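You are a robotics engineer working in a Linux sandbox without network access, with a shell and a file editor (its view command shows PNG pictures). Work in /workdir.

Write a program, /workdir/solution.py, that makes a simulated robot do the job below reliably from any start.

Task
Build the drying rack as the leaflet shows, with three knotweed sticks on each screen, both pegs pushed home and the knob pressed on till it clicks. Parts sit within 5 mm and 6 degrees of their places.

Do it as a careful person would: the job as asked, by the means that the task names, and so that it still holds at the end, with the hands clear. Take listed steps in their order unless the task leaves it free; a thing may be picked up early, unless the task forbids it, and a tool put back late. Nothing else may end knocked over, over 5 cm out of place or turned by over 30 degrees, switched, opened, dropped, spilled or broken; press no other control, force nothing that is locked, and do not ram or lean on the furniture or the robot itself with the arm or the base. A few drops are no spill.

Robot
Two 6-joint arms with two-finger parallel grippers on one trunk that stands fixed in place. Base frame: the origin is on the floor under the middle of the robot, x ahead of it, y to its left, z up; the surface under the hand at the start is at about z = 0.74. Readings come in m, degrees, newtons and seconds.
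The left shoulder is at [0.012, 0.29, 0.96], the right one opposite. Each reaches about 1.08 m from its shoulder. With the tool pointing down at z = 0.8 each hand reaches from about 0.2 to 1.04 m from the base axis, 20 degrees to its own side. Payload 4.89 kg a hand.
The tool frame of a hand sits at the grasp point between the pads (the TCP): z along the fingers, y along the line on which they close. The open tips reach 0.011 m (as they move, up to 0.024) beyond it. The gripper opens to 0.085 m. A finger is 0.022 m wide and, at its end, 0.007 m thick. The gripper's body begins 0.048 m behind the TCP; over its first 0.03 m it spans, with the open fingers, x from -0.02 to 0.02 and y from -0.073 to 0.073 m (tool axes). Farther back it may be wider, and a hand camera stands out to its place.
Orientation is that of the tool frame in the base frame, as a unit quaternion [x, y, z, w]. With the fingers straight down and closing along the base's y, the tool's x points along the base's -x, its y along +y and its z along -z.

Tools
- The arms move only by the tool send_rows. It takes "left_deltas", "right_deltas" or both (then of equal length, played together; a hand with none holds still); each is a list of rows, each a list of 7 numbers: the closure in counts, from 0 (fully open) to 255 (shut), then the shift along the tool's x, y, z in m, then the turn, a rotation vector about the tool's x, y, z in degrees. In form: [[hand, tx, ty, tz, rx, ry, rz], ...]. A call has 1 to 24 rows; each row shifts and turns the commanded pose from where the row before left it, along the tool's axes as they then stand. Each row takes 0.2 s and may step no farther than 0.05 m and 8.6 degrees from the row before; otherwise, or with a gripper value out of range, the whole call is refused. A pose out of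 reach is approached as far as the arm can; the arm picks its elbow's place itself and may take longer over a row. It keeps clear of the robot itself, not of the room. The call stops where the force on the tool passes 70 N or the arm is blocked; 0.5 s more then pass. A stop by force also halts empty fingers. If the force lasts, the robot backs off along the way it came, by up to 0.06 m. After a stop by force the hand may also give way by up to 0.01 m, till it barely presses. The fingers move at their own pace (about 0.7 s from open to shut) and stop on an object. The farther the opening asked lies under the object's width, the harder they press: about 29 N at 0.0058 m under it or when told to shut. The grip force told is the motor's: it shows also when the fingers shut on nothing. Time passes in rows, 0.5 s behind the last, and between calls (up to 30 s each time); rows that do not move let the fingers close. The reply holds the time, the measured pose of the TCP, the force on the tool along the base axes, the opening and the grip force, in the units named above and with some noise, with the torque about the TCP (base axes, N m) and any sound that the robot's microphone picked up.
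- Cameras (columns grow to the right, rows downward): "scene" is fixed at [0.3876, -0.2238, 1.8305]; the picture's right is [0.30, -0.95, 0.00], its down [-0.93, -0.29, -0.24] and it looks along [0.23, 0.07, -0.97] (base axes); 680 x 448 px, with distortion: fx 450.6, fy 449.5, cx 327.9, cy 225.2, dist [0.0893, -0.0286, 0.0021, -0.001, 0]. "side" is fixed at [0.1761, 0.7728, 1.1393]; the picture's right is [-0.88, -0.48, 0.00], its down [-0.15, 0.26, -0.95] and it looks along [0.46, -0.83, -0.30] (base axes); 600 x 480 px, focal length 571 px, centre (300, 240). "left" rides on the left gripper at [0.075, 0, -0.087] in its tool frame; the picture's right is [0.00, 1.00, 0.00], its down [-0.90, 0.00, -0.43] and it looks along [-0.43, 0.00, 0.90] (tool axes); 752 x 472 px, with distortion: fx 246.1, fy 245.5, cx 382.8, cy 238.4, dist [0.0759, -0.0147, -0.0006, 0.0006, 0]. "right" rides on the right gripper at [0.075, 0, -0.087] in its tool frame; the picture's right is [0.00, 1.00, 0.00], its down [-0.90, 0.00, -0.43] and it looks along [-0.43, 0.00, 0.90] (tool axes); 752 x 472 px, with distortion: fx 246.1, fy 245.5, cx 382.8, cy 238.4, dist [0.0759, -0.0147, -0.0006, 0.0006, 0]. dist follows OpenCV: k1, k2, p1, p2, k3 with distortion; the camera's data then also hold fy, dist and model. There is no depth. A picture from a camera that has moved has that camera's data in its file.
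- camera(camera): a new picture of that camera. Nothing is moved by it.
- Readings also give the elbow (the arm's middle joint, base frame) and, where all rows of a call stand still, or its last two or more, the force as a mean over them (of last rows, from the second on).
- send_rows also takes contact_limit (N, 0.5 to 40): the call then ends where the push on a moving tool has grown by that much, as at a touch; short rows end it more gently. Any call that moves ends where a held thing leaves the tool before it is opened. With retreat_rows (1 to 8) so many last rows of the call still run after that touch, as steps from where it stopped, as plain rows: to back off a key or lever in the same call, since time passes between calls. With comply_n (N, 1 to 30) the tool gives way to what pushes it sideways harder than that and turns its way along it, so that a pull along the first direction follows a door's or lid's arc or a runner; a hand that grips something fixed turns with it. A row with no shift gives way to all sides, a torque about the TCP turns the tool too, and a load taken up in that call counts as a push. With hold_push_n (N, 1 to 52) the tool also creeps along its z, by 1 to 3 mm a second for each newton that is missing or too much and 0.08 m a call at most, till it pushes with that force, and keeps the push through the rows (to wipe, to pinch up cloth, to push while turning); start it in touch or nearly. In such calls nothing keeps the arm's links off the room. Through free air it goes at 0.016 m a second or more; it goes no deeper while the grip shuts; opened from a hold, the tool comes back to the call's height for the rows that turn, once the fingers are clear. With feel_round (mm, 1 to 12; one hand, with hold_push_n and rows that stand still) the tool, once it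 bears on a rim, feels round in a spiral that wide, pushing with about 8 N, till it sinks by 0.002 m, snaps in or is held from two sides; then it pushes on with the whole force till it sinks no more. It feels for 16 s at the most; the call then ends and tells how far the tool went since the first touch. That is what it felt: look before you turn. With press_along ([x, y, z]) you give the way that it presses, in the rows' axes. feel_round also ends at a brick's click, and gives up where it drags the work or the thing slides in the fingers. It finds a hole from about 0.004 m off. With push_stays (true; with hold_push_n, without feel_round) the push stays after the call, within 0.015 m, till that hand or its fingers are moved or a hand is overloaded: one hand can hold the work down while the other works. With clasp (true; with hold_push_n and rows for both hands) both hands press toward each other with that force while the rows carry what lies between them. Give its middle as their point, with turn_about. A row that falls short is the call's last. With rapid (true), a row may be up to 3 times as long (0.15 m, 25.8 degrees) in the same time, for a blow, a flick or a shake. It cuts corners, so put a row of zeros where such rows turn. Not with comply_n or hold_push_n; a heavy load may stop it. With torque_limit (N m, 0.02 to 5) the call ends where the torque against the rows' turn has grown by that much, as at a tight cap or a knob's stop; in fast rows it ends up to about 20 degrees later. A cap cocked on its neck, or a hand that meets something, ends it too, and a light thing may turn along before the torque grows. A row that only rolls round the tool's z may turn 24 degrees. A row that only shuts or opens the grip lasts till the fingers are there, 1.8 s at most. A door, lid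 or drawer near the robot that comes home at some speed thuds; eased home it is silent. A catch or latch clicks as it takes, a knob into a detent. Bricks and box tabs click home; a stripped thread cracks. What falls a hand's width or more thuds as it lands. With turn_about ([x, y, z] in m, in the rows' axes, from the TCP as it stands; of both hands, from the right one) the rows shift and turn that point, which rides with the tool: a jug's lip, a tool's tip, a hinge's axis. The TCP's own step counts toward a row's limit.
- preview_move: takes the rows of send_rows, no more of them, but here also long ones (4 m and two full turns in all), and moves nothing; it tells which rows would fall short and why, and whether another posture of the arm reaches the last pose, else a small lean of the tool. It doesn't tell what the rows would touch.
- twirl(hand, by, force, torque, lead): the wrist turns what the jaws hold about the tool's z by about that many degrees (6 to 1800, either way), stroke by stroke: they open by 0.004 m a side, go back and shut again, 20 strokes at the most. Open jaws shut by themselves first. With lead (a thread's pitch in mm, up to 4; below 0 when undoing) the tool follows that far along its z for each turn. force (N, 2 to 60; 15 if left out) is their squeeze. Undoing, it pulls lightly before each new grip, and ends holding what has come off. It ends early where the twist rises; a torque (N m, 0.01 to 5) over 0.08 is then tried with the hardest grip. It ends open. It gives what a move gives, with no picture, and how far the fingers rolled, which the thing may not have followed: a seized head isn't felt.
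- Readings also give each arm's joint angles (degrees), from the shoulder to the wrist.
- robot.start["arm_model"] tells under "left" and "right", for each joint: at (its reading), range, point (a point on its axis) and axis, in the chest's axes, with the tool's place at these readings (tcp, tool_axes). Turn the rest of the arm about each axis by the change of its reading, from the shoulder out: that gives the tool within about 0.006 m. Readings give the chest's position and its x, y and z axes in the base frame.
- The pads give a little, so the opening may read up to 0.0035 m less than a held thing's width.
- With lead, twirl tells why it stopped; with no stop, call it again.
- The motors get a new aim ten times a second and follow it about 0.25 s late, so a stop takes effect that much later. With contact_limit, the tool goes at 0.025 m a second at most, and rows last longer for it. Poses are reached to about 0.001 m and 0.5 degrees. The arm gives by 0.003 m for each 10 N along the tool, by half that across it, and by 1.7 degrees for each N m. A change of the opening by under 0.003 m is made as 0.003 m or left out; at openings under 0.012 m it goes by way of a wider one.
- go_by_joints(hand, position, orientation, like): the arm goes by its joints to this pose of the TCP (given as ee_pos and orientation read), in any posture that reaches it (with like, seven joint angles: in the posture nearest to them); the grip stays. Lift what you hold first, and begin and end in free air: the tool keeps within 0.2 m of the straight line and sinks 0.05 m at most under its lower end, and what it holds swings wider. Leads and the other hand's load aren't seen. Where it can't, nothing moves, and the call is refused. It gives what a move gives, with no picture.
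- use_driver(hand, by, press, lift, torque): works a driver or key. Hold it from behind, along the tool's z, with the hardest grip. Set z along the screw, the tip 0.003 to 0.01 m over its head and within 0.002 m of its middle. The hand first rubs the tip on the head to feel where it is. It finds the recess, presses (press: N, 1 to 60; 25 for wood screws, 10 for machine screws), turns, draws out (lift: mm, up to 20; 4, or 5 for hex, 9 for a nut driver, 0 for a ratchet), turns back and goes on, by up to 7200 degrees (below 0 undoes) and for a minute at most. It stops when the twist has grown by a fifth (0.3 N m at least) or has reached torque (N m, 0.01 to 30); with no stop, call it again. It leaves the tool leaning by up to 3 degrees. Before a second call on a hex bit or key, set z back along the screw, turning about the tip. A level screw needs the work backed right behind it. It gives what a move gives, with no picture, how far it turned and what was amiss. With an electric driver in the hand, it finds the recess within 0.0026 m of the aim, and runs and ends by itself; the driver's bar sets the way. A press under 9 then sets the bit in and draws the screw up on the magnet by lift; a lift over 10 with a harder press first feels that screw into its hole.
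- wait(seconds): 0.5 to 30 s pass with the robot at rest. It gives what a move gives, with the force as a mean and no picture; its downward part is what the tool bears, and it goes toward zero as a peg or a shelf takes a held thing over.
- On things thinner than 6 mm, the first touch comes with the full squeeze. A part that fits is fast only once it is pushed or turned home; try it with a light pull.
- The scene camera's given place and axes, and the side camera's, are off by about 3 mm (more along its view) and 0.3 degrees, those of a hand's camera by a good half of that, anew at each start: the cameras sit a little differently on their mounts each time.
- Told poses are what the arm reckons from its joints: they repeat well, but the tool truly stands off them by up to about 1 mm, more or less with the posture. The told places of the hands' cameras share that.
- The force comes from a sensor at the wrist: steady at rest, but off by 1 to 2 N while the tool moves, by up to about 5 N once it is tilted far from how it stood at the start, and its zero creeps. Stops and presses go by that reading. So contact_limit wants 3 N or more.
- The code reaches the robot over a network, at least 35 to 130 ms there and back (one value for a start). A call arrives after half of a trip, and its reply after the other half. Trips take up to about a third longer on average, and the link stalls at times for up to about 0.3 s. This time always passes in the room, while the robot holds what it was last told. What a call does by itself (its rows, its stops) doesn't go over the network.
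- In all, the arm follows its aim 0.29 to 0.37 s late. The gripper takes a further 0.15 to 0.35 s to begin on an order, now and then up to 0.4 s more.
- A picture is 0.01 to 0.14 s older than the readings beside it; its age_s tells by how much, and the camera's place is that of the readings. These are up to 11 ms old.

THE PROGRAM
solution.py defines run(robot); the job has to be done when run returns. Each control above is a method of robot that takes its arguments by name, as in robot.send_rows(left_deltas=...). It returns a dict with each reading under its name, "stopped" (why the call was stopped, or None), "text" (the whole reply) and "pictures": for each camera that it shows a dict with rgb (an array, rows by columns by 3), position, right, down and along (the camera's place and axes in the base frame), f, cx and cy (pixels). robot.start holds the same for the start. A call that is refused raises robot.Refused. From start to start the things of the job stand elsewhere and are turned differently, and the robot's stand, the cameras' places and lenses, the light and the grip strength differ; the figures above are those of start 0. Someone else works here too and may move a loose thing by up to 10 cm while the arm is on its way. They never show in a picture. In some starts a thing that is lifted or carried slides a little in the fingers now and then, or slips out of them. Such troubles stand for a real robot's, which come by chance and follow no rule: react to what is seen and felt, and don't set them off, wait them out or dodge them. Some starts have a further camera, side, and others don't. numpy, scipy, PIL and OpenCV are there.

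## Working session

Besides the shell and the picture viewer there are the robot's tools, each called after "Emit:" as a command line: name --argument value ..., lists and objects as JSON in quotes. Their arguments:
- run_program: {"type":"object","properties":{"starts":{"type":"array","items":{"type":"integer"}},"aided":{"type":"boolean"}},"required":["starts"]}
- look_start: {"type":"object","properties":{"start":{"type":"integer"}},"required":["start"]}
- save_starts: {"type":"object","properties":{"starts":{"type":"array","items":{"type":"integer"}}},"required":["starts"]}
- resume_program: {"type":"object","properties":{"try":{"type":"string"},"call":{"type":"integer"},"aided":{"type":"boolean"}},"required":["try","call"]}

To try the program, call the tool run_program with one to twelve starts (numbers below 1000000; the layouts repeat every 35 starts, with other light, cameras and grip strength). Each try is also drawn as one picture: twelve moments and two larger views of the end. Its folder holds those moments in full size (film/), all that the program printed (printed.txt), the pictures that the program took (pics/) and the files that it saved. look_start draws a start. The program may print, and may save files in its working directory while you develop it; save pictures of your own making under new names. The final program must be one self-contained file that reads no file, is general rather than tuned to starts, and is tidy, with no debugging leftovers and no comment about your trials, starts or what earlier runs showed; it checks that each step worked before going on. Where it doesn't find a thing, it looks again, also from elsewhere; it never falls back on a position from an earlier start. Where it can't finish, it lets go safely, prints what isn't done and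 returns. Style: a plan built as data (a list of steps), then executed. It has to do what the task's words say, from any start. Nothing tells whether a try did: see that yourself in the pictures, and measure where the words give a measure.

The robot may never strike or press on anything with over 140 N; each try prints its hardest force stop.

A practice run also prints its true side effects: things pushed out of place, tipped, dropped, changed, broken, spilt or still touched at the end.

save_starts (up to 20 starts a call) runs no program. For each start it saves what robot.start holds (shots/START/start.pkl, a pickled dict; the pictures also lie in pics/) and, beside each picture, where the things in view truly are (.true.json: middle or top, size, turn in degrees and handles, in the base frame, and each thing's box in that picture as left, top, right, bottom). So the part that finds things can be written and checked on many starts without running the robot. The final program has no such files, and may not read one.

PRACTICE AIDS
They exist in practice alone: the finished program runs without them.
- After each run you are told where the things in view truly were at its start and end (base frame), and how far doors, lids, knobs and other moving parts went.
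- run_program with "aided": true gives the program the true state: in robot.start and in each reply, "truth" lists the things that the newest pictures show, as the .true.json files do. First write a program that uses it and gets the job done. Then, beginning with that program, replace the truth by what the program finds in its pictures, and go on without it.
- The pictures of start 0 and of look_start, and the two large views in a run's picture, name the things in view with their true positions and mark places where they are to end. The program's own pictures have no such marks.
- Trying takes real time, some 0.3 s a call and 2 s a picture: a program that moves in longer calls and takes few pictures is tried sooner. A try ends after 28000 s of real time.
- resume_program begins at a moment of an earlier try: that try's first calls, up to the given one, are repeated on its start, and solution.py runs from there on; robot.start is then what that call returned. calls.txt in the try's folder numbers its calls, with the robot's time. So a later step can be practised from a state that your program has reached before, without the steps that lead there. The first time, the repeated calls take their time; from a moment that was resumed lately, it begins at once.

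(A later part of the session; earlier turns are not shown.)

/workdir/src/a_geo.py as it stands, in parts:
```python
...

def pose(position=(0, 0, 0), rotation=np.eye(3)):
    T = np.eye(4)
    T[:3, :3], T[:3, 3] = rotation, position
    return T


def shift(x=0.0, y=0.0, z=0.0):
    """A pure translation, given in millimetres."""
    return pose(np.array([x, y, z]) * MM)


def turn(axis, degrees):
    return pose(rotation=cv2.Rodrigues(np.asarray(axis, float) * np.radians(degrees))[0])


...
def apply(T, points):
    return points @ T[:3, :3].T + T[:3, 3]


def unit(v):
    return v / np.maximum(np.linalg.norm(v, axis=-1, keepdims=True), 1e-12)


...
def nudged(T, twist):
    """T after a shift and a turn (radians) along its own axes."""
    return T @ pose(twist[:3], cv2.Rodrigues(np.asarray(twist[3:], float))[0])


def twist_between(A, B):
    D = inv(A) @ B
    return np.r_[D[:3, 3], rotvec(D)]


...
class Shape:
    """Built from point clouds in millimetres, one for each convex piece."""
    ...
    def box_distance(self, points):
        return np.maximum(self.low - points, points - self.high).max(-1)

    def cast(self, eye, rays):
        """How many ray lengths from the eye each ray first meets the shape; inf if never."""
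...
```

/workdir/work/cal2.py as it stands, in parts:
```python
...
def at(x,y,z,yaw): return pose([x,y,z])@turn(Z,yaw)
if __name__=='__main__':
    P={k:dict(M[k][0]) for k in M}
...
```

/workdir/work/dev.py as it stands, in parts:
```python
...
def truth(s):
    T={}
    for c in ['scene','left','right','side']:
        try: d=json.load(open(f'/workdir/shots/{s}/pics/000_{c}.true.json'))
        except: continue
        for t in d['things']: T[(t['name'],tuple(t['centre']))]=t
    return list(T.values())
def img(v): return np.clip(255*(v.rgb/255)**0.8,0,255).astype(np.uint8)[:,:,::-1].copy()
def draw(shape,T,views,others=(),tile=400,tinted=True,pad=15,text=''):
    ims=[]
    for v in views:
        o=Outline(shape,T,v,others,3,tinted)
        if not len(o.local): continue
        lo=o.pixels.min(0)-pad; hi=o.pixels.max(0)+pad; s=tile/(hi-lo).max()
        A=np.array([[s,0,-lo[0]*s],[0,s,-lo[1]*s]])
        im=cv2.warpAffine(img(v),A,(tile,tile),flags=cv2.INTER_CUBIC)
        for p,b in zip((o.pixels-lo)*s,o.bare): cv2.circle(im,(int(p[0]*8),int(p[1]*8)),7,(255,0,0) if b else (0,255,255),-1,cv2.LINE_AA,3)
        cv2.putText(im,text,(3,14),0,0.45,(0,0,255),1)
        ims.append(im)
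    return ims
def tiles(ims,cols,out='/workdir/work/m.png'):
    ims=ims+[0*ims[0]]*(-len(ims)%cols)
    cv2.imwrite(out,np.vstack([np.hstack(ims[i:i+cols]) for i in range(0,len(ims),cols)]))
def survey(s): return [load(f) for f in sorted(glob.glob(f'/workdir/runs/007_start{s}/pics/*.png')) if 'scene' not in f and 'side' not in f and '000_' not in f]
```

View /workdir/work/m.png

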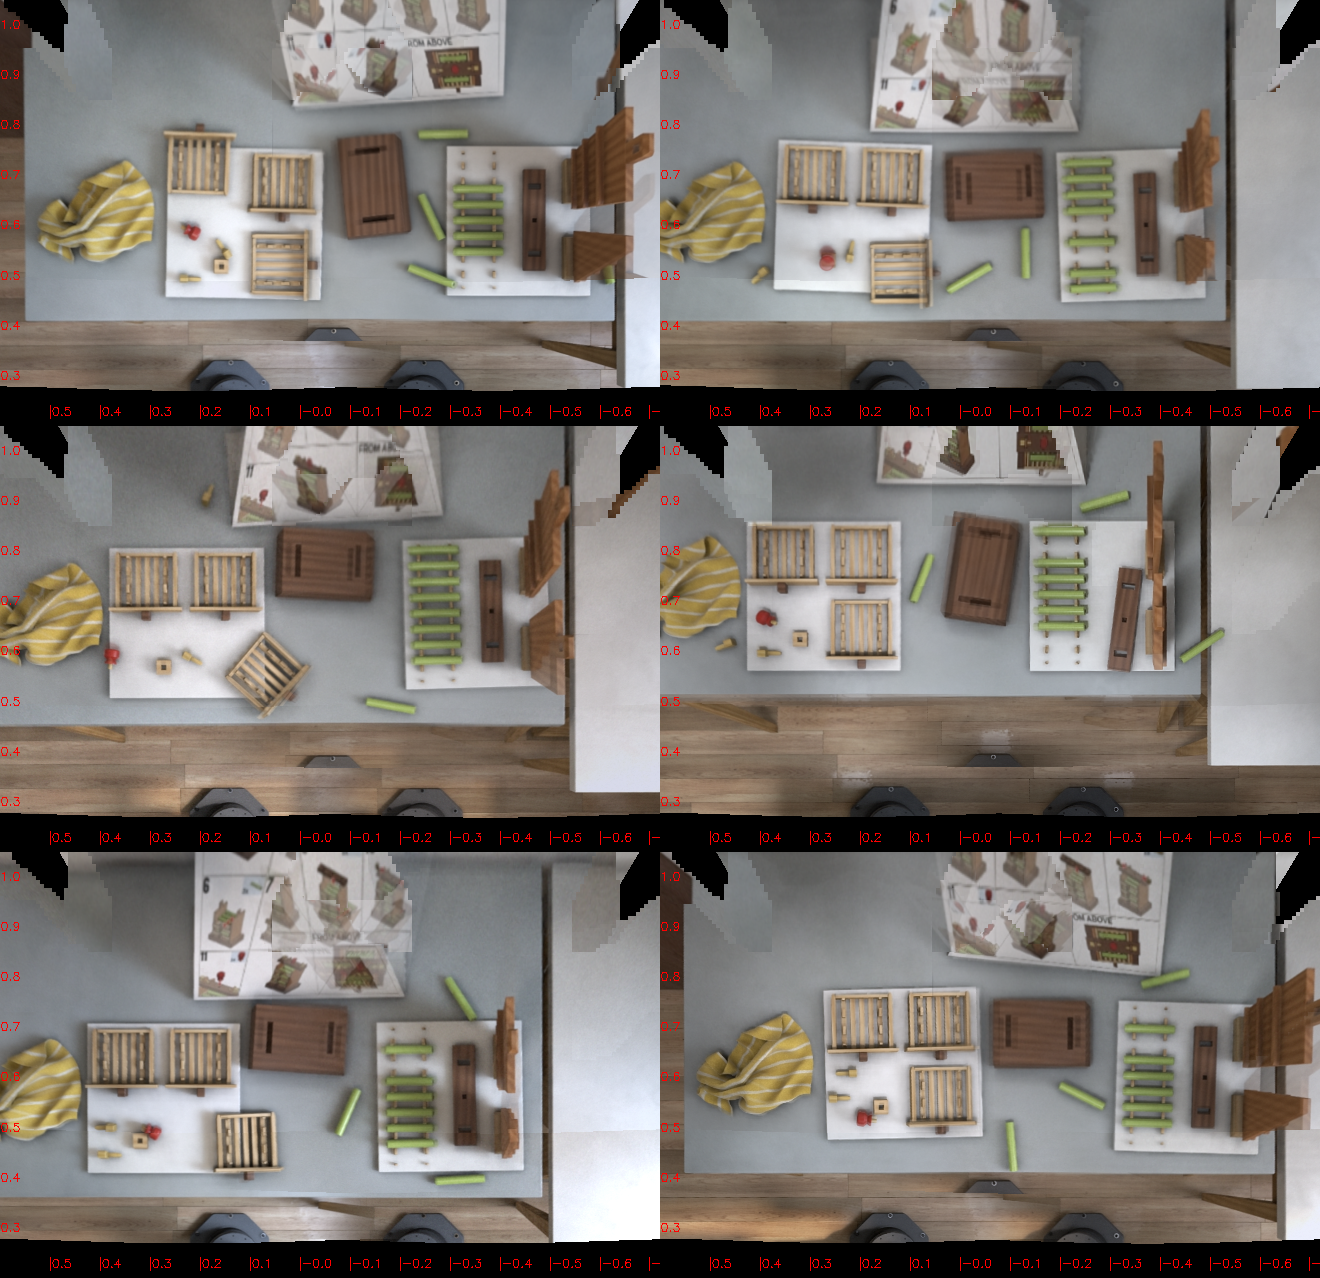

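```bash
cd /workdir; cat > src/c_vis.py <<'EOF'


# ---------------------------------------------------------------------------
# Pictures, and fitting a shape's edges to them
# ---------------------------------------------------------------------------

def saturation(rgb):
    return (rgb.max(-1) - rgb.min(-1)) / (rgb.max(-1) + 20)


def brightness(rgb):
    return np.log(rgb.mean(-1) + 40)


def darkness(rgb):
    return -brightness(rgb)


@dataclass(frozen=True)
class Tint:
    """A colour as log(red / green) and log(green / blue), with the range of its brightness."""
    warm: float
    yellow: float
    level: tuple = (30, 300)
    slack: float = 0.09

    def __call__(self, rgb):
        r, g, b = np.moveaxis(np.log(rgb + 4), -1, 0)
        size = np.hypot(self.warm, self.yellow)
        along = ((r - g) * self.warm + (g - b) * self.yellow) / size ** 2
        across = ((r - g) * self.yellow - (g - b) * self.warm) / size
        top = rgb.max(-1)
        lit = np.clip(np.minimum(top / self.level[0], self.level[1] / (top + 1)), 0, 1) ** 3
        return lit * np.clip((along - 0.25) / 0.45, 0, 1) * np.exp(-0.5 * (across / self.slack) ** 4)


class View:
    """One picture with its camera. `blockers` are the (shape, pose) pairs of the robot in it."""

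    def __init__(self, picture):
        axes = np.array([picture["right"], picture["down"], picture["along"]]).T
        self.T = pose(picture["position"], Rotation.from_matrix(axes).as_matrix())
        self.focal = np.array([picture["f"], picture.get("fy", picture["f"])], float)
        self.centre = np.array([picture["cx"], picture["cy"]], float) - 0.5
        self.lens = np.array(picture.get("dist", np.zeros(5)), float)
        self.blockers = []
        rgb = np.asarray(picture["rgb"], np.float32)[..., :3]
        self.size = np.array(rgb.shape[1::-1])
        coarse = cv2.resize(rgb, None, fx=0.2, fy=0.2, interpolation=cv2.INTER_AREA).reshape(-1, 3)
        greys = coarse[(coarse.min(1) > 0.72 * coarse.max(1)) & (coarse.max(1) > 70) & (coarse.max(1) < 250)]
        white = np.median(greys if len(greys) > 50 else coarse, axis=0)
        self.rgb = rgb * (150 / np.maximum(white, 1)).astype(np.float32)

    @property
    def eye(self):
        return self.T[:3, 3]

    def project(self, points):
        """Pixels of the points; those behind the camera or far aside land outside the picture."""
        q = (points - self.eye) @ self.T[:3, :3]
        depth = np.maximum(q[..., 2], 1e-6)
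        x, y = np.clip(q[..., 0] / depth, -4, 4), np.clip(q[..., 1] / depth, -4, 4)
        r = np.minimum(x * x + y * y, 3.2)
        k1, k2, p1, p2, k3 = self.lens
        scale = 1 + r * (k1 + r * (k2 + r * k3))
        bent = np.stack([x * scale + 2 * p1 * x * y + p2 * (r + 2 * x * x),
                         y * scale + 2 * p2 * x * y + p1 * (r + 2 * y * y)], -1)
        return bent * self.focal + self.centre

    def lift(self, pixels):
        """Points one metre deep on the sight lines through the pixels."""
        flat = cv2.undistortPoints(((pixels - self.centre) / self.focal).reshape(-1, 1, 2), np.eye(3), self.lens)
        return apply(self.T, np.c_[flat.reshape(-1, 2), np.ones(len(pixels))])

    def shows(self, pixels, border=3):
        return ((pixels >= border) & (pixels <= self.size - 1 - border)).all(-1)

    def sample(self, pixels, image=None):
        pixels = pixels.astype(np.float32)
        return cv2.remap(self.rgb if image is None else image, pixels[..., 0], pixels[..., 1],
                         cv2.INTER_LINEAR, borderMode=cv2.BORDER_REPLICATE)

    def reach(self, points, placed):
        """Share of the way to each point at which the sight line first meets a placed shape."""
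        nearest = np.full(len(points), np.inf)
        for shape, T in placed:
            rays = (points - self.eye) @ T[:3, :3]
            nearest = np.minimum(nearest, shape.cast(apply(inv(T), self.eye), rays))
        return nearest

    def open_mask(self, placed):
        """An image that is 1 where neither the robot nor a placed shape is in the way."""
        small = self.size // 6
        pixels = (np.stack(np.meshgrid(*map(np.arange, small)), -1) + 0.5) * self.size / small
        free = np.isinf(self.reach(self.lift(pixels.reshape(-1, 2)), [*self.blockers, *placed]))
        return cv2.resize(free.reshape(small[::-1]).astype(np.float32), tuple(self.size)) ** 4

    def surface(self, shape, T, others):
        """The colours at a grid of pixels that should show the placed shape."""
        pixels = self.project(apply(T, shape.skeleton))
        pixels = pixels[self.shows(pixels)]
        if len(pixels) < 8:
            return np.zeros((0, 3))
        grid = np.stack(np.meshgrid(*np.linspace(pixels.min(0), pixels.max(0), 32).T), -1).reshape(-1, 2)
        far = self.lift(grid)
        seen = self.reach(far, [(shape, T)]) < self.reach(far, [*others, *self.blockers])
        return self.sample(grid[None])[0][seen]


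class Outline:
    """The edges of a placed shape that one view can show, with the picture's response across them."""

    STEP = 0.5

    def __init__(self, shape, T, view, others, reach_px, cue):
        self.view = view
        sight = unit(apply(inv(T), view.eye) - shape.points)
        facing = np.einsum("nij,nj->ni", shape.faces, sight)
        rim = (facing.max(1) > 0) & (facing.min(1) <= 0)
        keep = rim | (shape.creased & (facing.min(1) > 0.12))
        keep &= np.abs((sight * shape.tangents).sum(1)) < 0.96
        keep &= view.shows(view.project(apply(T, shape.points)), 5)
        keep = np.flatnonzero(keep)
        keep = keep[view.reach(apply(T, shape.points[keep]), [(shape, T)]) > 0.997]
        keep = keep[::1 + len(keep) // 500]
        outward = unit(np.cross(sight[keep], shape.tangents[keep]))
        outward *= np.sign((outward * shape.faces[keep].sum(1)).sum(1))[:, None]
        points, outward = apply(T, shape.points[keep]), outward @ T[:3, :3].T
        pixel = np.linalg.norm(points - view.eye, axis=1, keepdims=True) / view.focal[0]
        beside = [view.reach(points + k * pixel * outward, [*others, *view.blockers]) for k in (2.5, -1.5)]
        seen = np.minimum(*beside) > 1 - 2 / view.focal[0]
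        own = view.reach(points + 2.5 * pixel * outward, [(shape, T)])
        self.bare = (rim[keep] & np.isinf(own) & np.isinf(beside[0]))[seen]
        self.local, points, outward = shape.points[keep][seen], points[seen], outward[seen]
        self.pixels = view.project(points)
        along = unit(view.project(points + 1e-4 * shape.tangents[keep][seen] @ T[:3, :3].T) - self.pixels)
        self.normals = along[:, ::-1] * [1, -1]
        self.normals *= np.sign(((view.project(points + 1e-4 * outward) - self.pixels) * self.normals).sum(1))[:, None]
        self.offsets = np.arange(-np.ceil(reach_px), np.ceil(reach_px) + 0.1, self.STEP)
        if len(points):
            self.slope, self.response = self._respond(along, cue)

    def _respond(self, along, cue):
        """Edges against the bare background count only where the cue falls from inside to outside."""
        padded = np.arange(-4, len(self.offsets) + 4) * self.STEP + self.offsets[0]
        line = self.pixels[:, None] + padded[None, :, None] * self.normals[:, None]
        colour = np.mean([self.view.sample(line + k * along[:, None]) for k in (-1.2, 0, 1.2)], axis=0)
        inner, outer = colour[:, :-8], colour[:, 8:]
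        slope = np.linalg.norm(colour[:, 6:-2] - colour[:, 2:-6], axis=2)
        level = 0.5 * (inner.mean(2) + outer.mean(2)) + 40
        gate = np.where(self.bare[:, None], np.clip(0.1 + (cue(inner) - cue(outer)) / 0.15, 0.1, 1.0), 0.6)
        return slope, gate * np.tanh(slope / level / 0.3)

    def moved(self, T):
        """How far each edge point has gone across its edge at pose T, in pixels."""
        return ((self.view.project(apply(T, self.local)) - self.pixels) * self.normals).sum(1)

    def jacobian(self, frame, inside):
        """The same for small twists of a frame that carries the shape at `inside`."""
        here = self.moved(frame @ inside)
        return np.stack([(self.moved(nudged(frame, 1e-5 * axis) @ inside) - here) / 1e-5 for axis in np.eye(6)], 1)

    def matches(self, expected, width):
        """The offset and strength of the likeliest picture edge near each expected offset."""
        s = self.slope
        peak = np.zeros(s.shape, bool)
        peak[:, 1:-1] = (s[:, 1:-1] >= s[:, :-2]) & (s[:, 1:-1] > s[:, 2:])
        nearness = np.exp(-0.5 * ((self.offsets - expected[:, None]) / width) ** 2)
        best = np.clip(np.argmax(self.response * peak * nearness, 1), 1, s.shape[1] - 2)
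        row = np.arange(len(s))
        a, b, c = s[row, best - 1], s[row, best], s[row, best + 1]
        refined = np.clip(0.5 * (a - c) / np.minimum(a - 2 * b + c, -1e-6), -0.5, 0.5)
        return self.offsets[best] + refined * self.STEP, self.response[row, best] * peak[row, best]


@dataclass
class Fit:
    """A fitted pose. `edges` is the mean strength of the picture's edges on its outline."""
    T: np.ndarray
    edges: float = 0.0
    count: int = 0
    colour: float = 0.0


def fit(shape, start, views, others, doubt, frame=None, cue=saturation):
    """Moves a shape from `start` onto the edges in the views.

    `doubt` is how far the start may be off, in millimetres and degrees along the axes of `frame`.
    Without a frame these are the base's axes, through the shape's middle.
    """
    sigma = np.array(doubt, float) * np.repeat([MM, np.radians(1)], 3)
    first = pose(apply(start, shape.middle)) if frame is None else frame
    inside = inv(first) @ start
    frame = nudged(first, coarse_twist(shape, first, inside, views, others, sigma, cue))
    for widths in ((2.5, 2.0, 1.5), (1.5, 1.2, 1.0), (1.0, 0.8, 0.8)):
        outlines = [Outline(shape, frame @ inside, v, others, 2.5 * widths[0], cue) for v in views]
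        outlines = [o for o in outlines if len(o.local)]
        if sum(len(o.local) for o in outlines) < 8:
            return Fit(start)
        J = np.vstack([o.jacobian(frame, inside) for o in outlines])
        for width in widths:
            now = [o.moved(frame @ inside) for o in outlines]
            found, strength = np.hstack([o.matches(n, width) for o, n in zip(outlines, now)])
            error = found - np.hstack(now)
            weight = strength * np.clip(1 - (error / (2 * width)) ** 2, 0, 1) ** 2
            information = J.T @ (J * weight[:, None]) + np.diag(sigma ** -2)
            pull = J.T @ (weight * error) - twist_between(first, frame) / sigma ** 2
            frame = nudged(frame, np.linalg.solve(information, pull))
    return Fit(frame @ inside, float(weight.mean()), len(weight))


def coarse_twist(shape, frame, inside, views, others, sigma, cue):
    """The best of many twists within the doubt, judged by the edge responses."""
    noise = np.random.default_rng(0).standard_normal((1500, 6)).clip(-2.5, 2.5)
    noise[0] = 0
    tables = []
    for view in views:
        distance = max(np.linalg.norm(apply(frame @ inside, shape.middle) - view.eye), 0.08)
        travel = 2.5 * (sigma[:3].max() + sigma[3:].max() * shape.radius)
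        outline = Outline(shape, frame @ inside, view, others, np.clip(travel / distance * view.focal[0], 4, 60), cue)
        if len(outline.local):
            some = slice(None, None, 1 + len(outline.local) // 200)
            tables.append((outline.response[some], outline.jacobian(frame, inside)[some], outline.offsets))
    best = np.zeros(6)
    for scale, blur in ((1.0, 3.0), (0.4, 2.0), (0.15, 1.0)) if tables else ():
        twists = best + noise * sigma * scale
        score, count = 0, 0
        for response, J, offsets in tables:
            smooth = cv2.GaussianBlur(response, (0, 1), blur)
            column = ((J @ twists.T - offsets[0]) / Outline.STEP + 0.5).clip(0, len(offsets) - 1).astype(int)
            score, count = score + np.take_along_axis(smooth, column, 1).sum(0), count + len(J)
        best = twists[np.argmax(score / count - 0.002 * ((twists / sigma) ** 2).sum(1))]
    return best
EOF
cat > src/d_find.py <<'EOF'


# ---------------------------------------------------------------------------
# Finding things: colour maps seen from above propose poses, the edge fit tests them
# ---------------------------------------------------------------------------

CELL = 0.002
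WORK_AREA = np.array([[0.20, -0.76], [1.10, 0.62]])


def lying(shape, rotation=np.eye(4), on=(TABLE_Z + MAT_Z) / 2):
    """The pose in which a turned shape rests on a level, with its middle over the origin."""
    points = apply(rotation, np.vstack(shape.corners))
    middle = (points.min(0) + points.max(0)) / 2
    return pose((-middle[0], -middle[1], on - points[:, 2].min())) @ rotation


@dataclass(frozen=True)
class Rest:
    """A way to lie. The template matches `poses[0]` over `turns`; all poses are then tried there."""
    poses: tuple
    turns: tuple = tuple(range(0, 180, 6))
    doubt: tuple = (3, 3, 4, 3, 3, 4)
    slices: tuple = ()


@dataclass(frozen=True, eq=False)
class Kind:
    name: str
    shape: Shape
    tint: Tint | None
    rests: tuple
    count: int = 1
    least_edges: float = 0.25
    least_colour: float = 0.5

    @property
    def cue(self):
        return saturation if self.tint else brightness


def turned(T, count):
    return tuple(turn(Z, 360 * k / count) @ T for k in range(count))


DARK_WOOD = Tint(0.30, 0.20, (30, 140))
PALE_WOOD = Tint(0.16, 0.25, (100, 300))
SQUARE = tuple(range(-16, 17, 2))
ALL_ROUND = tuple(range(0, 360, 12))
FLAT = (4, 4, 0.3, 0.1, 0.1, 2)

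side_kind = Kind("side", SIDE, Tint(0.39, 0.42), (
    Rest(turned(pose((0, 0, MAT_Z + 0.026)), 2), doubt=(5, 5, 1, 0.7, 0.7, 4), slices=(0.785, 0.85, 0.91, 0.94)),), 2)
base_kind = Kind("base", BASE, DARK_WOOD, (Rest((lying(BASE, on=TABLE_Z),), doubt=(3, 3, 1, 0.5, 0.5, 4)),))
rail_kind = Kind("rail", RAIL, DARK_WOOD, (Rest((lying(RAIL),)),))
screen_kind = Kind("screen", SCREEN, PALE_WOOD, (Rest(turned(lying(SCREEN) @ shift(y=-9), 4), tuple(range(0, 90, 5))),), 3)
stick_kind = Kind("stick", STICK, Tint(-0.10, 0.49), (Rest((lying(STICK),)),), 9)
knob_kind = Kind("knob", KNOB, Tint(0.9, 0.05, slack=0.2), (
    Rest((lying(KNOB, turn(Y, 84)),), ALL_ROUND, (2, 2, 4, 4, 4, 10)),
    Rest((pose((0, 0, MAT_Z + 0.012)),), (0,))))
holder_kind = Kind("knob holder", KNOB_HOLDER, PALE_WOOD, (
    Rest((lying(KNOB_HOLDER, on=MAT_Z),), tuple(range(0, 90, 10)), (2, 2, 0.5, 0.5, 0.5, 6)),))
peg_kind = Kind("peg", PEG, Tint(0.15, 0.45, (70, 300)), (
    Rest(tuple(lying(PEG, turn(X, roll)) for roll in (0, 90, -90, 180)), ALL_ROUND, (2, 2, 4, 4, 4, 8)),), 2)
leaflet_kind = Kind("leaflet", LEAFLET, None, (Rest((pose((0, 0, TABLE_Z)),), SQUARE, (4, 8, 1, 0.3, 1, 2)),))
mat_kinds = [Kind("mat", shape, None, (Rest((lying(shape, on=TABLE_Z),), SQUARE, FLAT),))
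             for shape in (Shape([box(150, 153, 4.5)], 8), Shape([box(150, 143.5, 4.5)], 8))]


def footprint(points_by_piece, size):
    mask = np.zeros((2 * size + 1,) * 2, np.uint8)
    for points in points_by_piece:
        cells = np.round(16 * (points[:, 1::-1] / CELL + size)).astype(np.int32)
        cv2.fillConvexPoly(mask, cv2.convexHull(cells), 255, cv2.LINE_8, 4)
    return mask > 0


def templates(kind, rest, heading_degrees):
    """(height, kernel) pairs that weigh a thing's inside against the band around it."""
    pieces = [apply(turn(Z, heading_degrees) @ rest.poses[0], p) for p in kind.shape.corners]
    every = np.vstack(pieces)
    size = int(np.abs(every[:, :2]).max() / CELL) + 6
    band = cv2.getStructuringElement(cv2.MORPH_ELLIPSE, (7, 7))
    whole = footprint(pieces, size)
    around = cv2.dilate(whole.astype(np.uint8), band) > 0
    if kind.tint:
        cuts = [(z, footprint([p for p in pieces if p[:, 2].min() <= z <= p[:, 2].max()], size)) for z in rest.slices]
        cuts = cuts or [(0.3 * every[:, 2].min() + 0.7 * every[:, 2].max(), whole)]
        weights = [(z, inside, around & ~inside, 0.6) for z, inside in cuts]
    else:
        rim = whole & ~(cv2.erode(whole.astype(np.uint8), band) > 0)
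        near = np.ones(whole.shape, bool)
        if every[:, 2].max() > MAT_Z + MM:
            near = cv2.dilate(footprint([every[every[:, 2] < MAT_Z]], size).astype(np.uint8), band, iterations=2) > 0
        weights = [(MAT_Z - 0.004, rim & near, around & ~whole & near, 1.0)]
    return [(z, (inside / inside.sum() - share * outside / outside.sum()).astype(np.float32) / len(weights))
            for z, inside, outside, share in weights]


class Finder:
    """Looks for things in a set of views, within an area; `tall` things hide what is behind them."""

    def __init__(self, views, tall=(), area=WORK_AREA):
        self.views, self.corner = views, area[0]
        self.masks = [view.open_mask(tall) for view in views]
        self.cells = np.stack(np.meshgrid(*(np.arange(*limits, CELL) for limits in area.T), indexing="ij"), -1)

    def layer(self, tint, z):
        """How well the views agree on the tint (or, without one, how bright they are) at height z."""
        points = np.dstack([self.cells, np.full(self.cells.shape[:2], z)])
        total, weights = 0, 0.02
        for view, mask in zip(self.views, self.masks):
            pixels = view.project(points)
            weight = view.shows(pixels) * view.sample(pixels, mask) * unit(view.eye - points)[..., 2] ** 2
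            colours = view.sample(pixels)
            value = tint(colours) if tint else 3 * np.clip(brightness(colours) - 5.2, -0.1, 1) * (saturation(colours) < 0.15)
            total, weights = total + weight * value, weights + weight
        return (total / weights).astype(np.float32)

    def proposals(self, kind, rest, known):
        """Poses about the origin at which the rest's template matches, best first."""
        taken = np.zeros(self.cells.shape[:2], np.uint8)
        for shape, T in known if kind.tint else ():
            if apply(T, shape.middle)[2] > MAT_Z - 0.003:
                cells = (apply(T, np.vstack(shape.corners))[:, :2] - self.corner) / CELL
                cv2.fillConvexPoly(taken, cv2.convexHull(cells[:, ::-1].round().astype(np.int32)), 1)
        layer = lru_cache(maxsize=None)(lambda z: self.layer(kind.tint, z) * (1 - taken))
        scores = np.array([sum(cv2.filter2D(layer(round(z, 3)), -1, kernel, borderType=cv2.BORDER_CONSTANT)
                               for z, kernel in templates(kind, rest, angle)) for angle in rest.turns])
        best, angles = scores.max(0), scores.argmax(0)
        for _ in range(kind.count + 5):
            cell = np.unravel_index(best.argmax(), best.shape)
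            if best[cell] < 0.12:
                return
            T = pose((*self.cells[cell], 0)) @ turn(Z, rest.turns[angles[cell]])
            yield best[cell], T, rest
            best[np.abs(self.cells - self.cells[cell]).max(-1) < 0.012] = 0
            best[kind.shape.box_distance(apply(inv(T @ rest.poses[0]), np.dstack(
                [self.cells, np.full(best.shape, apply(rest.poses[0], kind.shape.middle)[2])]))) < 0] = 0

    def find(self, kind, known, count):
        """Up to `count` well-supported fits that clash neither with `known` nor with each other."""
        proposals = sorted((p for rest in kind.rests for p in self.proposals(kind, rest, known)), key=lambda p: -p[0])
        found, tested = [], []
        for score, T, rest in proposals:
            if len(found) >= count and score < 0.75 * min(s for s, _ in found):
                break
            views = sorted(self.views, key=lambda v: -self.clarity(v, kind.shape, T @ rest.poses[0]))[:3]
            best = max((judge(kind, T @ lie, views, known, rest.doubt) for lie in rest.poses), key=merit)
            tested.append((round(float(score), 2), round(best.edges, 2), round(best.colour, 2), best.T[:3, 3].round(3)))
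            if believed(kind, best):
                found.append((score, best))
        self.tested = tested
        kept = []
        for _, best in sorted(found, key=lambda f: -merit(f[1])):
            placed = [*known, *((kind.shape, k.T) for k in kept)]
            if not kind.tint or all(gap(kind.shape, best.T, shape, T) > -2.5 * MM for shape, T in placed):
                kept.append(best)
        return kept[:count]

    def clarity(self, view, shape, T):
        points = apply(T, shape.skeleton[::1 + len(shape.skeleton) // 40])
        pixels = view.project(points)
        seen = view.shows(pixels) * view.sample(pixels[None], self.masks[self.views.index(view)])[0]
        return seen.mean() / np.linalg.norm(points.mean(0) - view.eye)


def judge(kind, start, views, others, doubt, frame=None):
    """Fits a thing's edges, and measures how much of it has the right colour there."""
    result = fit(kind.shape, start, views, others, doubt, frame, kind.cue)
    colours = np.vstack([view.surface(kind.shape, result.T, others) for view in views])
    if len(colours):
        result.colour = float(np.mean(kind.tint(colours) if kind.tint else saturation(colours) < 0.15))
    return result


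def merit(result):
    return result.edges * result.colour


def believed(kind, result):
    return result.edges > kind.least_edges and result.colour > kind.least_colour
EOF
cd work; sed -i 's/def draw(shape,T,views,others=(),tile=400,tinted=True,pad=15,text=.*/def draw(shape,T,views,others=(),tile=400,pad=15,text=""):/; s/o=Outline(shape,T,v,others,3,tinted)/o=Outline(shape,T,v,others,3,saturation)/' dev.py
cat > f1.py <<'EOF'
from dev import *
def detect(V,verbose=False):
    known=[];res=[]
    F=Finder(V)
    for kind in (side_kind,leaflet_kind,*mat_kinds,base_kind,rail_kind,screen_kind,stick_kind,knob_kind,holder_kind,peg_kind):
        t=time.time(); r=F.find(kind,known,kind.count)
        known+=[(kind.shape,f.T) for f in r]; res+=[(kind,f) for f in r]
        if kind is side_kind: F2=Finder(V,known); F2.tested=F.tested; F=F2
        if verbose or len(r)<kind.count: print(' ',kind.name,len(r),'%.1fs'%(time.time()-t),[(a,b,c,*d[:2].tolist()) for a,b,c,d in F.tested])
    return res
def overlay(v,res):
    im=cv2.resize(img(v),None,fx=1.3,fy=1.3)
    for k,f in res:
        o=Outline(k.shape,f.T,v,[(a.shape,b.T) for a,b in res if b is not f],3,saturation)
        for p in o.pixels: cv2.circle(im,(int((p[0]+.5)*1.3*8-4),int((p[1]+.5)*1.3*8-4)),5,(255,0,0),-1,cv2.LINE_AA,3)
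    return im
if __name__=='__main__':
  ims=[]
  for s in map(int,sys.argv[1:]):
    print('==',s); V=survey(s); t=time.time(); res=detect(V,len(sys.argv)<4); tr=truth(s); out=[]
    for k,f in res:
        c=apply(f.T,k.shape.middle); m=[t for t in tr if t['name'].split()[-1]==k.name]
        e=''
        if m: e=min(((c-t['centre'])*1e3 for t in m),key=np.linalg.norm).round().astype(int).tolist()
        out.append(f"{k.name[:4]} {f.edges:.2f}/{f.colour:.2f} {e}".replace(', ',','))
    print('%.0fs'%(time.time()-t),'; '.join(out))
    ims+=[overlay(V[i],res) for i in (0,4)]
  tiles(ims[:4],2)
EOF
python f1.py 5 10
```

```text
== 5
  side 2 6.2s [(0.57, 0.4, 0.92, 0.66, -0.45), (0.51, 0.43, 0.93, 0.511, -0.445), (0.48, 0.29, 0.9, 0.512, -0.435), (0.44, 0.15, 0.87, 0.5, -0.433), (0.43, 0.26, 0.91, 0.66, -0.446), (0.39, 0.17, 0.36, 0.362, -0.434), (0.39, 0.14, 0.69, 0.475, -0.428)]
  leaflet 1 1.4s [(0.56, 0.2, 0.67, 0.437, -0.395), (0.55, 0.74, 0.79, 0.822, -0.034), (0.54, 0.72, 0.79, 0.821, -0.034), (0.54, 0.2, 0.69, 0.439, -0.348), (0.54, 0.21, 0.65, 0.441, -0.272), (0.53, 0.21, 0.68, 0.437, -0.389)]
  mat 1 1.1s [(0.47, 0.42, 0.59, 0.608, 0.224), (0.42, 0.61, 0.64, 0.589, -0.351)]
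  mat 1 1.6s [(0.48, 0.68, 1.0, 0.589, -0.341), (0.4, 0.38, 0.6, 0.609, 0.236)]
  base 1 1.7s [(0.61, 0.44, 0.94, 0.678, -0.063), (0.55, 0.19, 0.78, 0.344, 0.52), (0.52, 0.18, 0.8, 0.344, 0.424), (0.46, 0.08, 0.8, 0.347, 0.326)]
  rail 1 1.4s [(0.79, 0.46, 0.93, 0.588, -0.373)]
  screen 3 4.1s [(0.66, 0.35, 0.86, 0.517, 0.124), (0.63, 0.42, 0.91, 0.648, 0.318), (0.5, 0.43, 0.88, 0.691, 0.15), (0.49, 0.06, 0.9, 0.346, 0.563), (0.42, 0.05, 0.86, 0.345, 0.454), (0.38, 0.06, 0.81, 0.346, 0.381)]
  stick 8 2.2s [(0.84, 0.28, 0.95, 0.622, -0.263), (0.84, 0.31, 0.97, 0.498, -0.259), (0.84, 0.28, 0.95, 0.591, -0.262), (0.83, 0.29, 0.97, 0.529, -0.26), (0.83, 0.31, 0.94, 0.653, -0.265), (0.82, 0.23, 0.86, 0.689, -0.267), (0.77, 0.4, 0.91, 0.752, -0.32), (0.72, 0.37, 0.86, 0.47, -0.048), (0.67, 0.38, 0.91, 0.504, -0.162), (0.49, 0.16, 0.64, 0.533, -0.214), (0.45, 0.22, 0.71, 0.724, -0.313), (0.43, 0.25, 0.66, 0.711, -0.303), (0.42, 0.13, 0.45, 0.531, -0.31), (0.42, 0.16, 0.52, 0.59, -0.31)]
  knob 1 1.6s [(0.7, 0.54, 0.8, 0.548, 0.259), (0.67, 0.38, 0.82, 0.557, 0.246)]
  knob holder 1 0.7s [(0.76, 0.35, 0.82, 0.521, 0.27), (0.61, 0.09, 0.91, 0.297, 0.601), (0.6, 0.14, 0.89, 0.39, 0.603)]
  peg 2 3.6s [(0.75, 0.39, 0.8, 0.505, 0.358), (0.69, 0.42, 0.75, 0.489, 0.292), (0.63, 0.27, 0.96, 0.575, 0.548), (0.62, 0.21, 0.91, 0.643, 0.412), (0.62, 0.19, 0.95, 0.683, 0.518), (0.61, 0.19, 0.9, 0.711, 0.463), (0.59, 0.19, 0.94, 0.589, 0.604)]
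26s side 0.43/0.93 [2,0,2]; side 0.40/0.92 [2,0,2]; leaf 0.74/0.79 ; mat 0.61/0.64 ; mat 0.68/1.00 ; base 0.44/0.94 [1,-1,1]; rail 0.46/0.93 [2,-1,1]; scre 0.42/0.91 [-2,0,0]; scre 0.43/0.88 [-1,0,1]; scre 0.35/0.86 [0,-1,1]; stic 0.40/0.91 [-1,1,2]; stic 0.38/0.91 [0,-2,1]; stic 0.37/0.86 [0,0,4]; stic 0.31/0.97 [2,0,-1]; stic 0.31/0.94 [2,-1,-2]; stic 0.29/0.97 [2,0,0]; stic 0.28/0.95 [2,0,-1]; stic 0.28/0.95 [2,0,-1]; knob 0.54/0.80 ; knob 0.35/0.82 ; peg 0.39/0.80 ; peg 0.42/0.75 
== 10
  side 2 5.7s [(0.61, 0.46, 0.89, 0.64, -0.403), (0.52, 0.5, 0.82, 0.489, -0.406), (0.49, 0.5, 0.82, 0.489, -0.406), (0.44, 0.16, 0.12, 0.358, -0.429), (0.41, 0.13, 0.63, 0.529, -0.397), (0.39, 0.46, 0.89, 0.64, -0.403), (0.37, 0.18, 0.49, 0.501, -0.342)]
  leaflet 0 1.1s [(0.85, 0.03, 0.86, 0.269, -0.588), (0.85, 0.05, 0.93, 0.273, -0.645), (0.83, 0.03, 1.0, 0.276, -0.699), (0.83, 0.02, 1.0, 0.281, -0.712), (0.82, 0.08, 0.8, 0.269, -0.545), (0.79, 0.04, 0.91, 0.271, -0.624)]
  mat 1 1.1s [(0.6, 0.09, 0.95, 0.421, -0.6), (0.53, 0.57, 0.62, 0.559, 0.273), (0.4, 0.59, 0.59, 0.563, -0.308)]
  mat 1 1.1s [(0.61, 0.11, 0.96, 0.424, -0.627), (0.56, 0.63, 0.57, 0.563, -0.298), (0.44, 0.47, 0.62, 0.558, 0.282)]
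  base 1 1.3s [(0.59, 0.38, 0.84, 0.672, 0.004)]
  rail 1 1.4s [(0.7, 0.46, 0.91, 0.563, -0.329)]
  screen 2 5.3s [(0.49, 0.29, 0.83, 0.64, 0.349), (0.49, 0.35, 0.83, 0.642, 0.199), (0.37, 0.39, 0.84, 0.473, 0.109), (0.36, 0.05, 0.76, 0.32, 0.56), (0.36, 0.04, 0.79, 0.319, 0.454), (0.34, 0.2, 0.64, 0.642, 0.272), (0.33, 0.04, 0.75, 0.32, 0.377)]
  stick 6 2.6s [(0.84, 0.27, 0.94, 0.592, -0.218), (0.82, 0.26, 0.85, 0.468, -0.218), (0.82, 0.31, 0.96, 0.499, -0.22), (0.81, 0.28, 0.89, 0.654, -0.216), (0.8, 0.3, 0.91, 0.53, -0.219), (0.76, 0.51, 0.81, 0.396, -0.32), (0.76, 0.3, 0.85, 0.561, -0.219), (0.65, 0.42, 0.9, 0.756, -0.322), (0.48, 0.49, 0.89, 0.531, -0.094), (0.4, 0.13, 0.49, 0.529, -0.169), (0.4, 0.12, 0.5, 0.591, -0.171), (0.4, 0.12, 0.46, 0.498, -0.17), (0.4, 0.14, 0.46, 0.468, -0.171), (0.39, 0.13, 0.48, 0.654, -0.169)]
  knob 1 2.1s [(0.7, 0.34, 0.79, 0.495, 0.305), (0.63, 0.21, 0.84, 0.487, 0.291)]
  knob holder 0 1.1s [(0.7, 0.22, 0.85, 0.472, 0.319), (0.58, 0.04, 0.88, 0.292, 0.603), (0.56, 0.03, 0.97, 0.289, 0.388), (0.55, 0.03, 0.97, 0.289, 0.372), (0.53, 0.04, 0.96, 0.288, 0.356), (0.53, 0.02, 0.94, 0.286, 0.319)]
  peg 1 3.4s [(0.77, 0.23, 0.81, 0.444, 0.384), (0.73, 0.3, 0.76, 0.5, 0.384), (0.68, 0.33, 0.85, 0.485, 0.533), (0.65, 0.35, 0.87, 0.491, 0.554), (0.63, 0.2, 0.69, 0.499, 0.603), (0.61, 0.24, 0.86, 0.524, 0.597), (0.59, 0.17, 0.94, 0.638, 0.567)]
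26s side 0.50/0.82 [-1,-2,0]; side 0.50/0.82 [-1,-2,0]; mat 0.57/0.62 ; mat 0.63/0.57 ; base 0.38/0.84 [-1,0,-1]; rail 0.46/0.91 [-1,-1,0]; scre 0.39/0.84 [-1,1,0]; scre 0.29/0.83 [-2,-4,4]; stic 0.49/0.89 [0,0,-3]; stic 0.51/0.81 [-1,-1,-2]; stic 0.31/0.96 [-1,-1,0]; stic 0.30/0.91 [-1,0,0]; stic 0.27/0.94 [-1,0,0]; stic 0.30/0.85 [-1,-1,0]; knob 0.34/0.79 ; peg 0.35/0.87 
```

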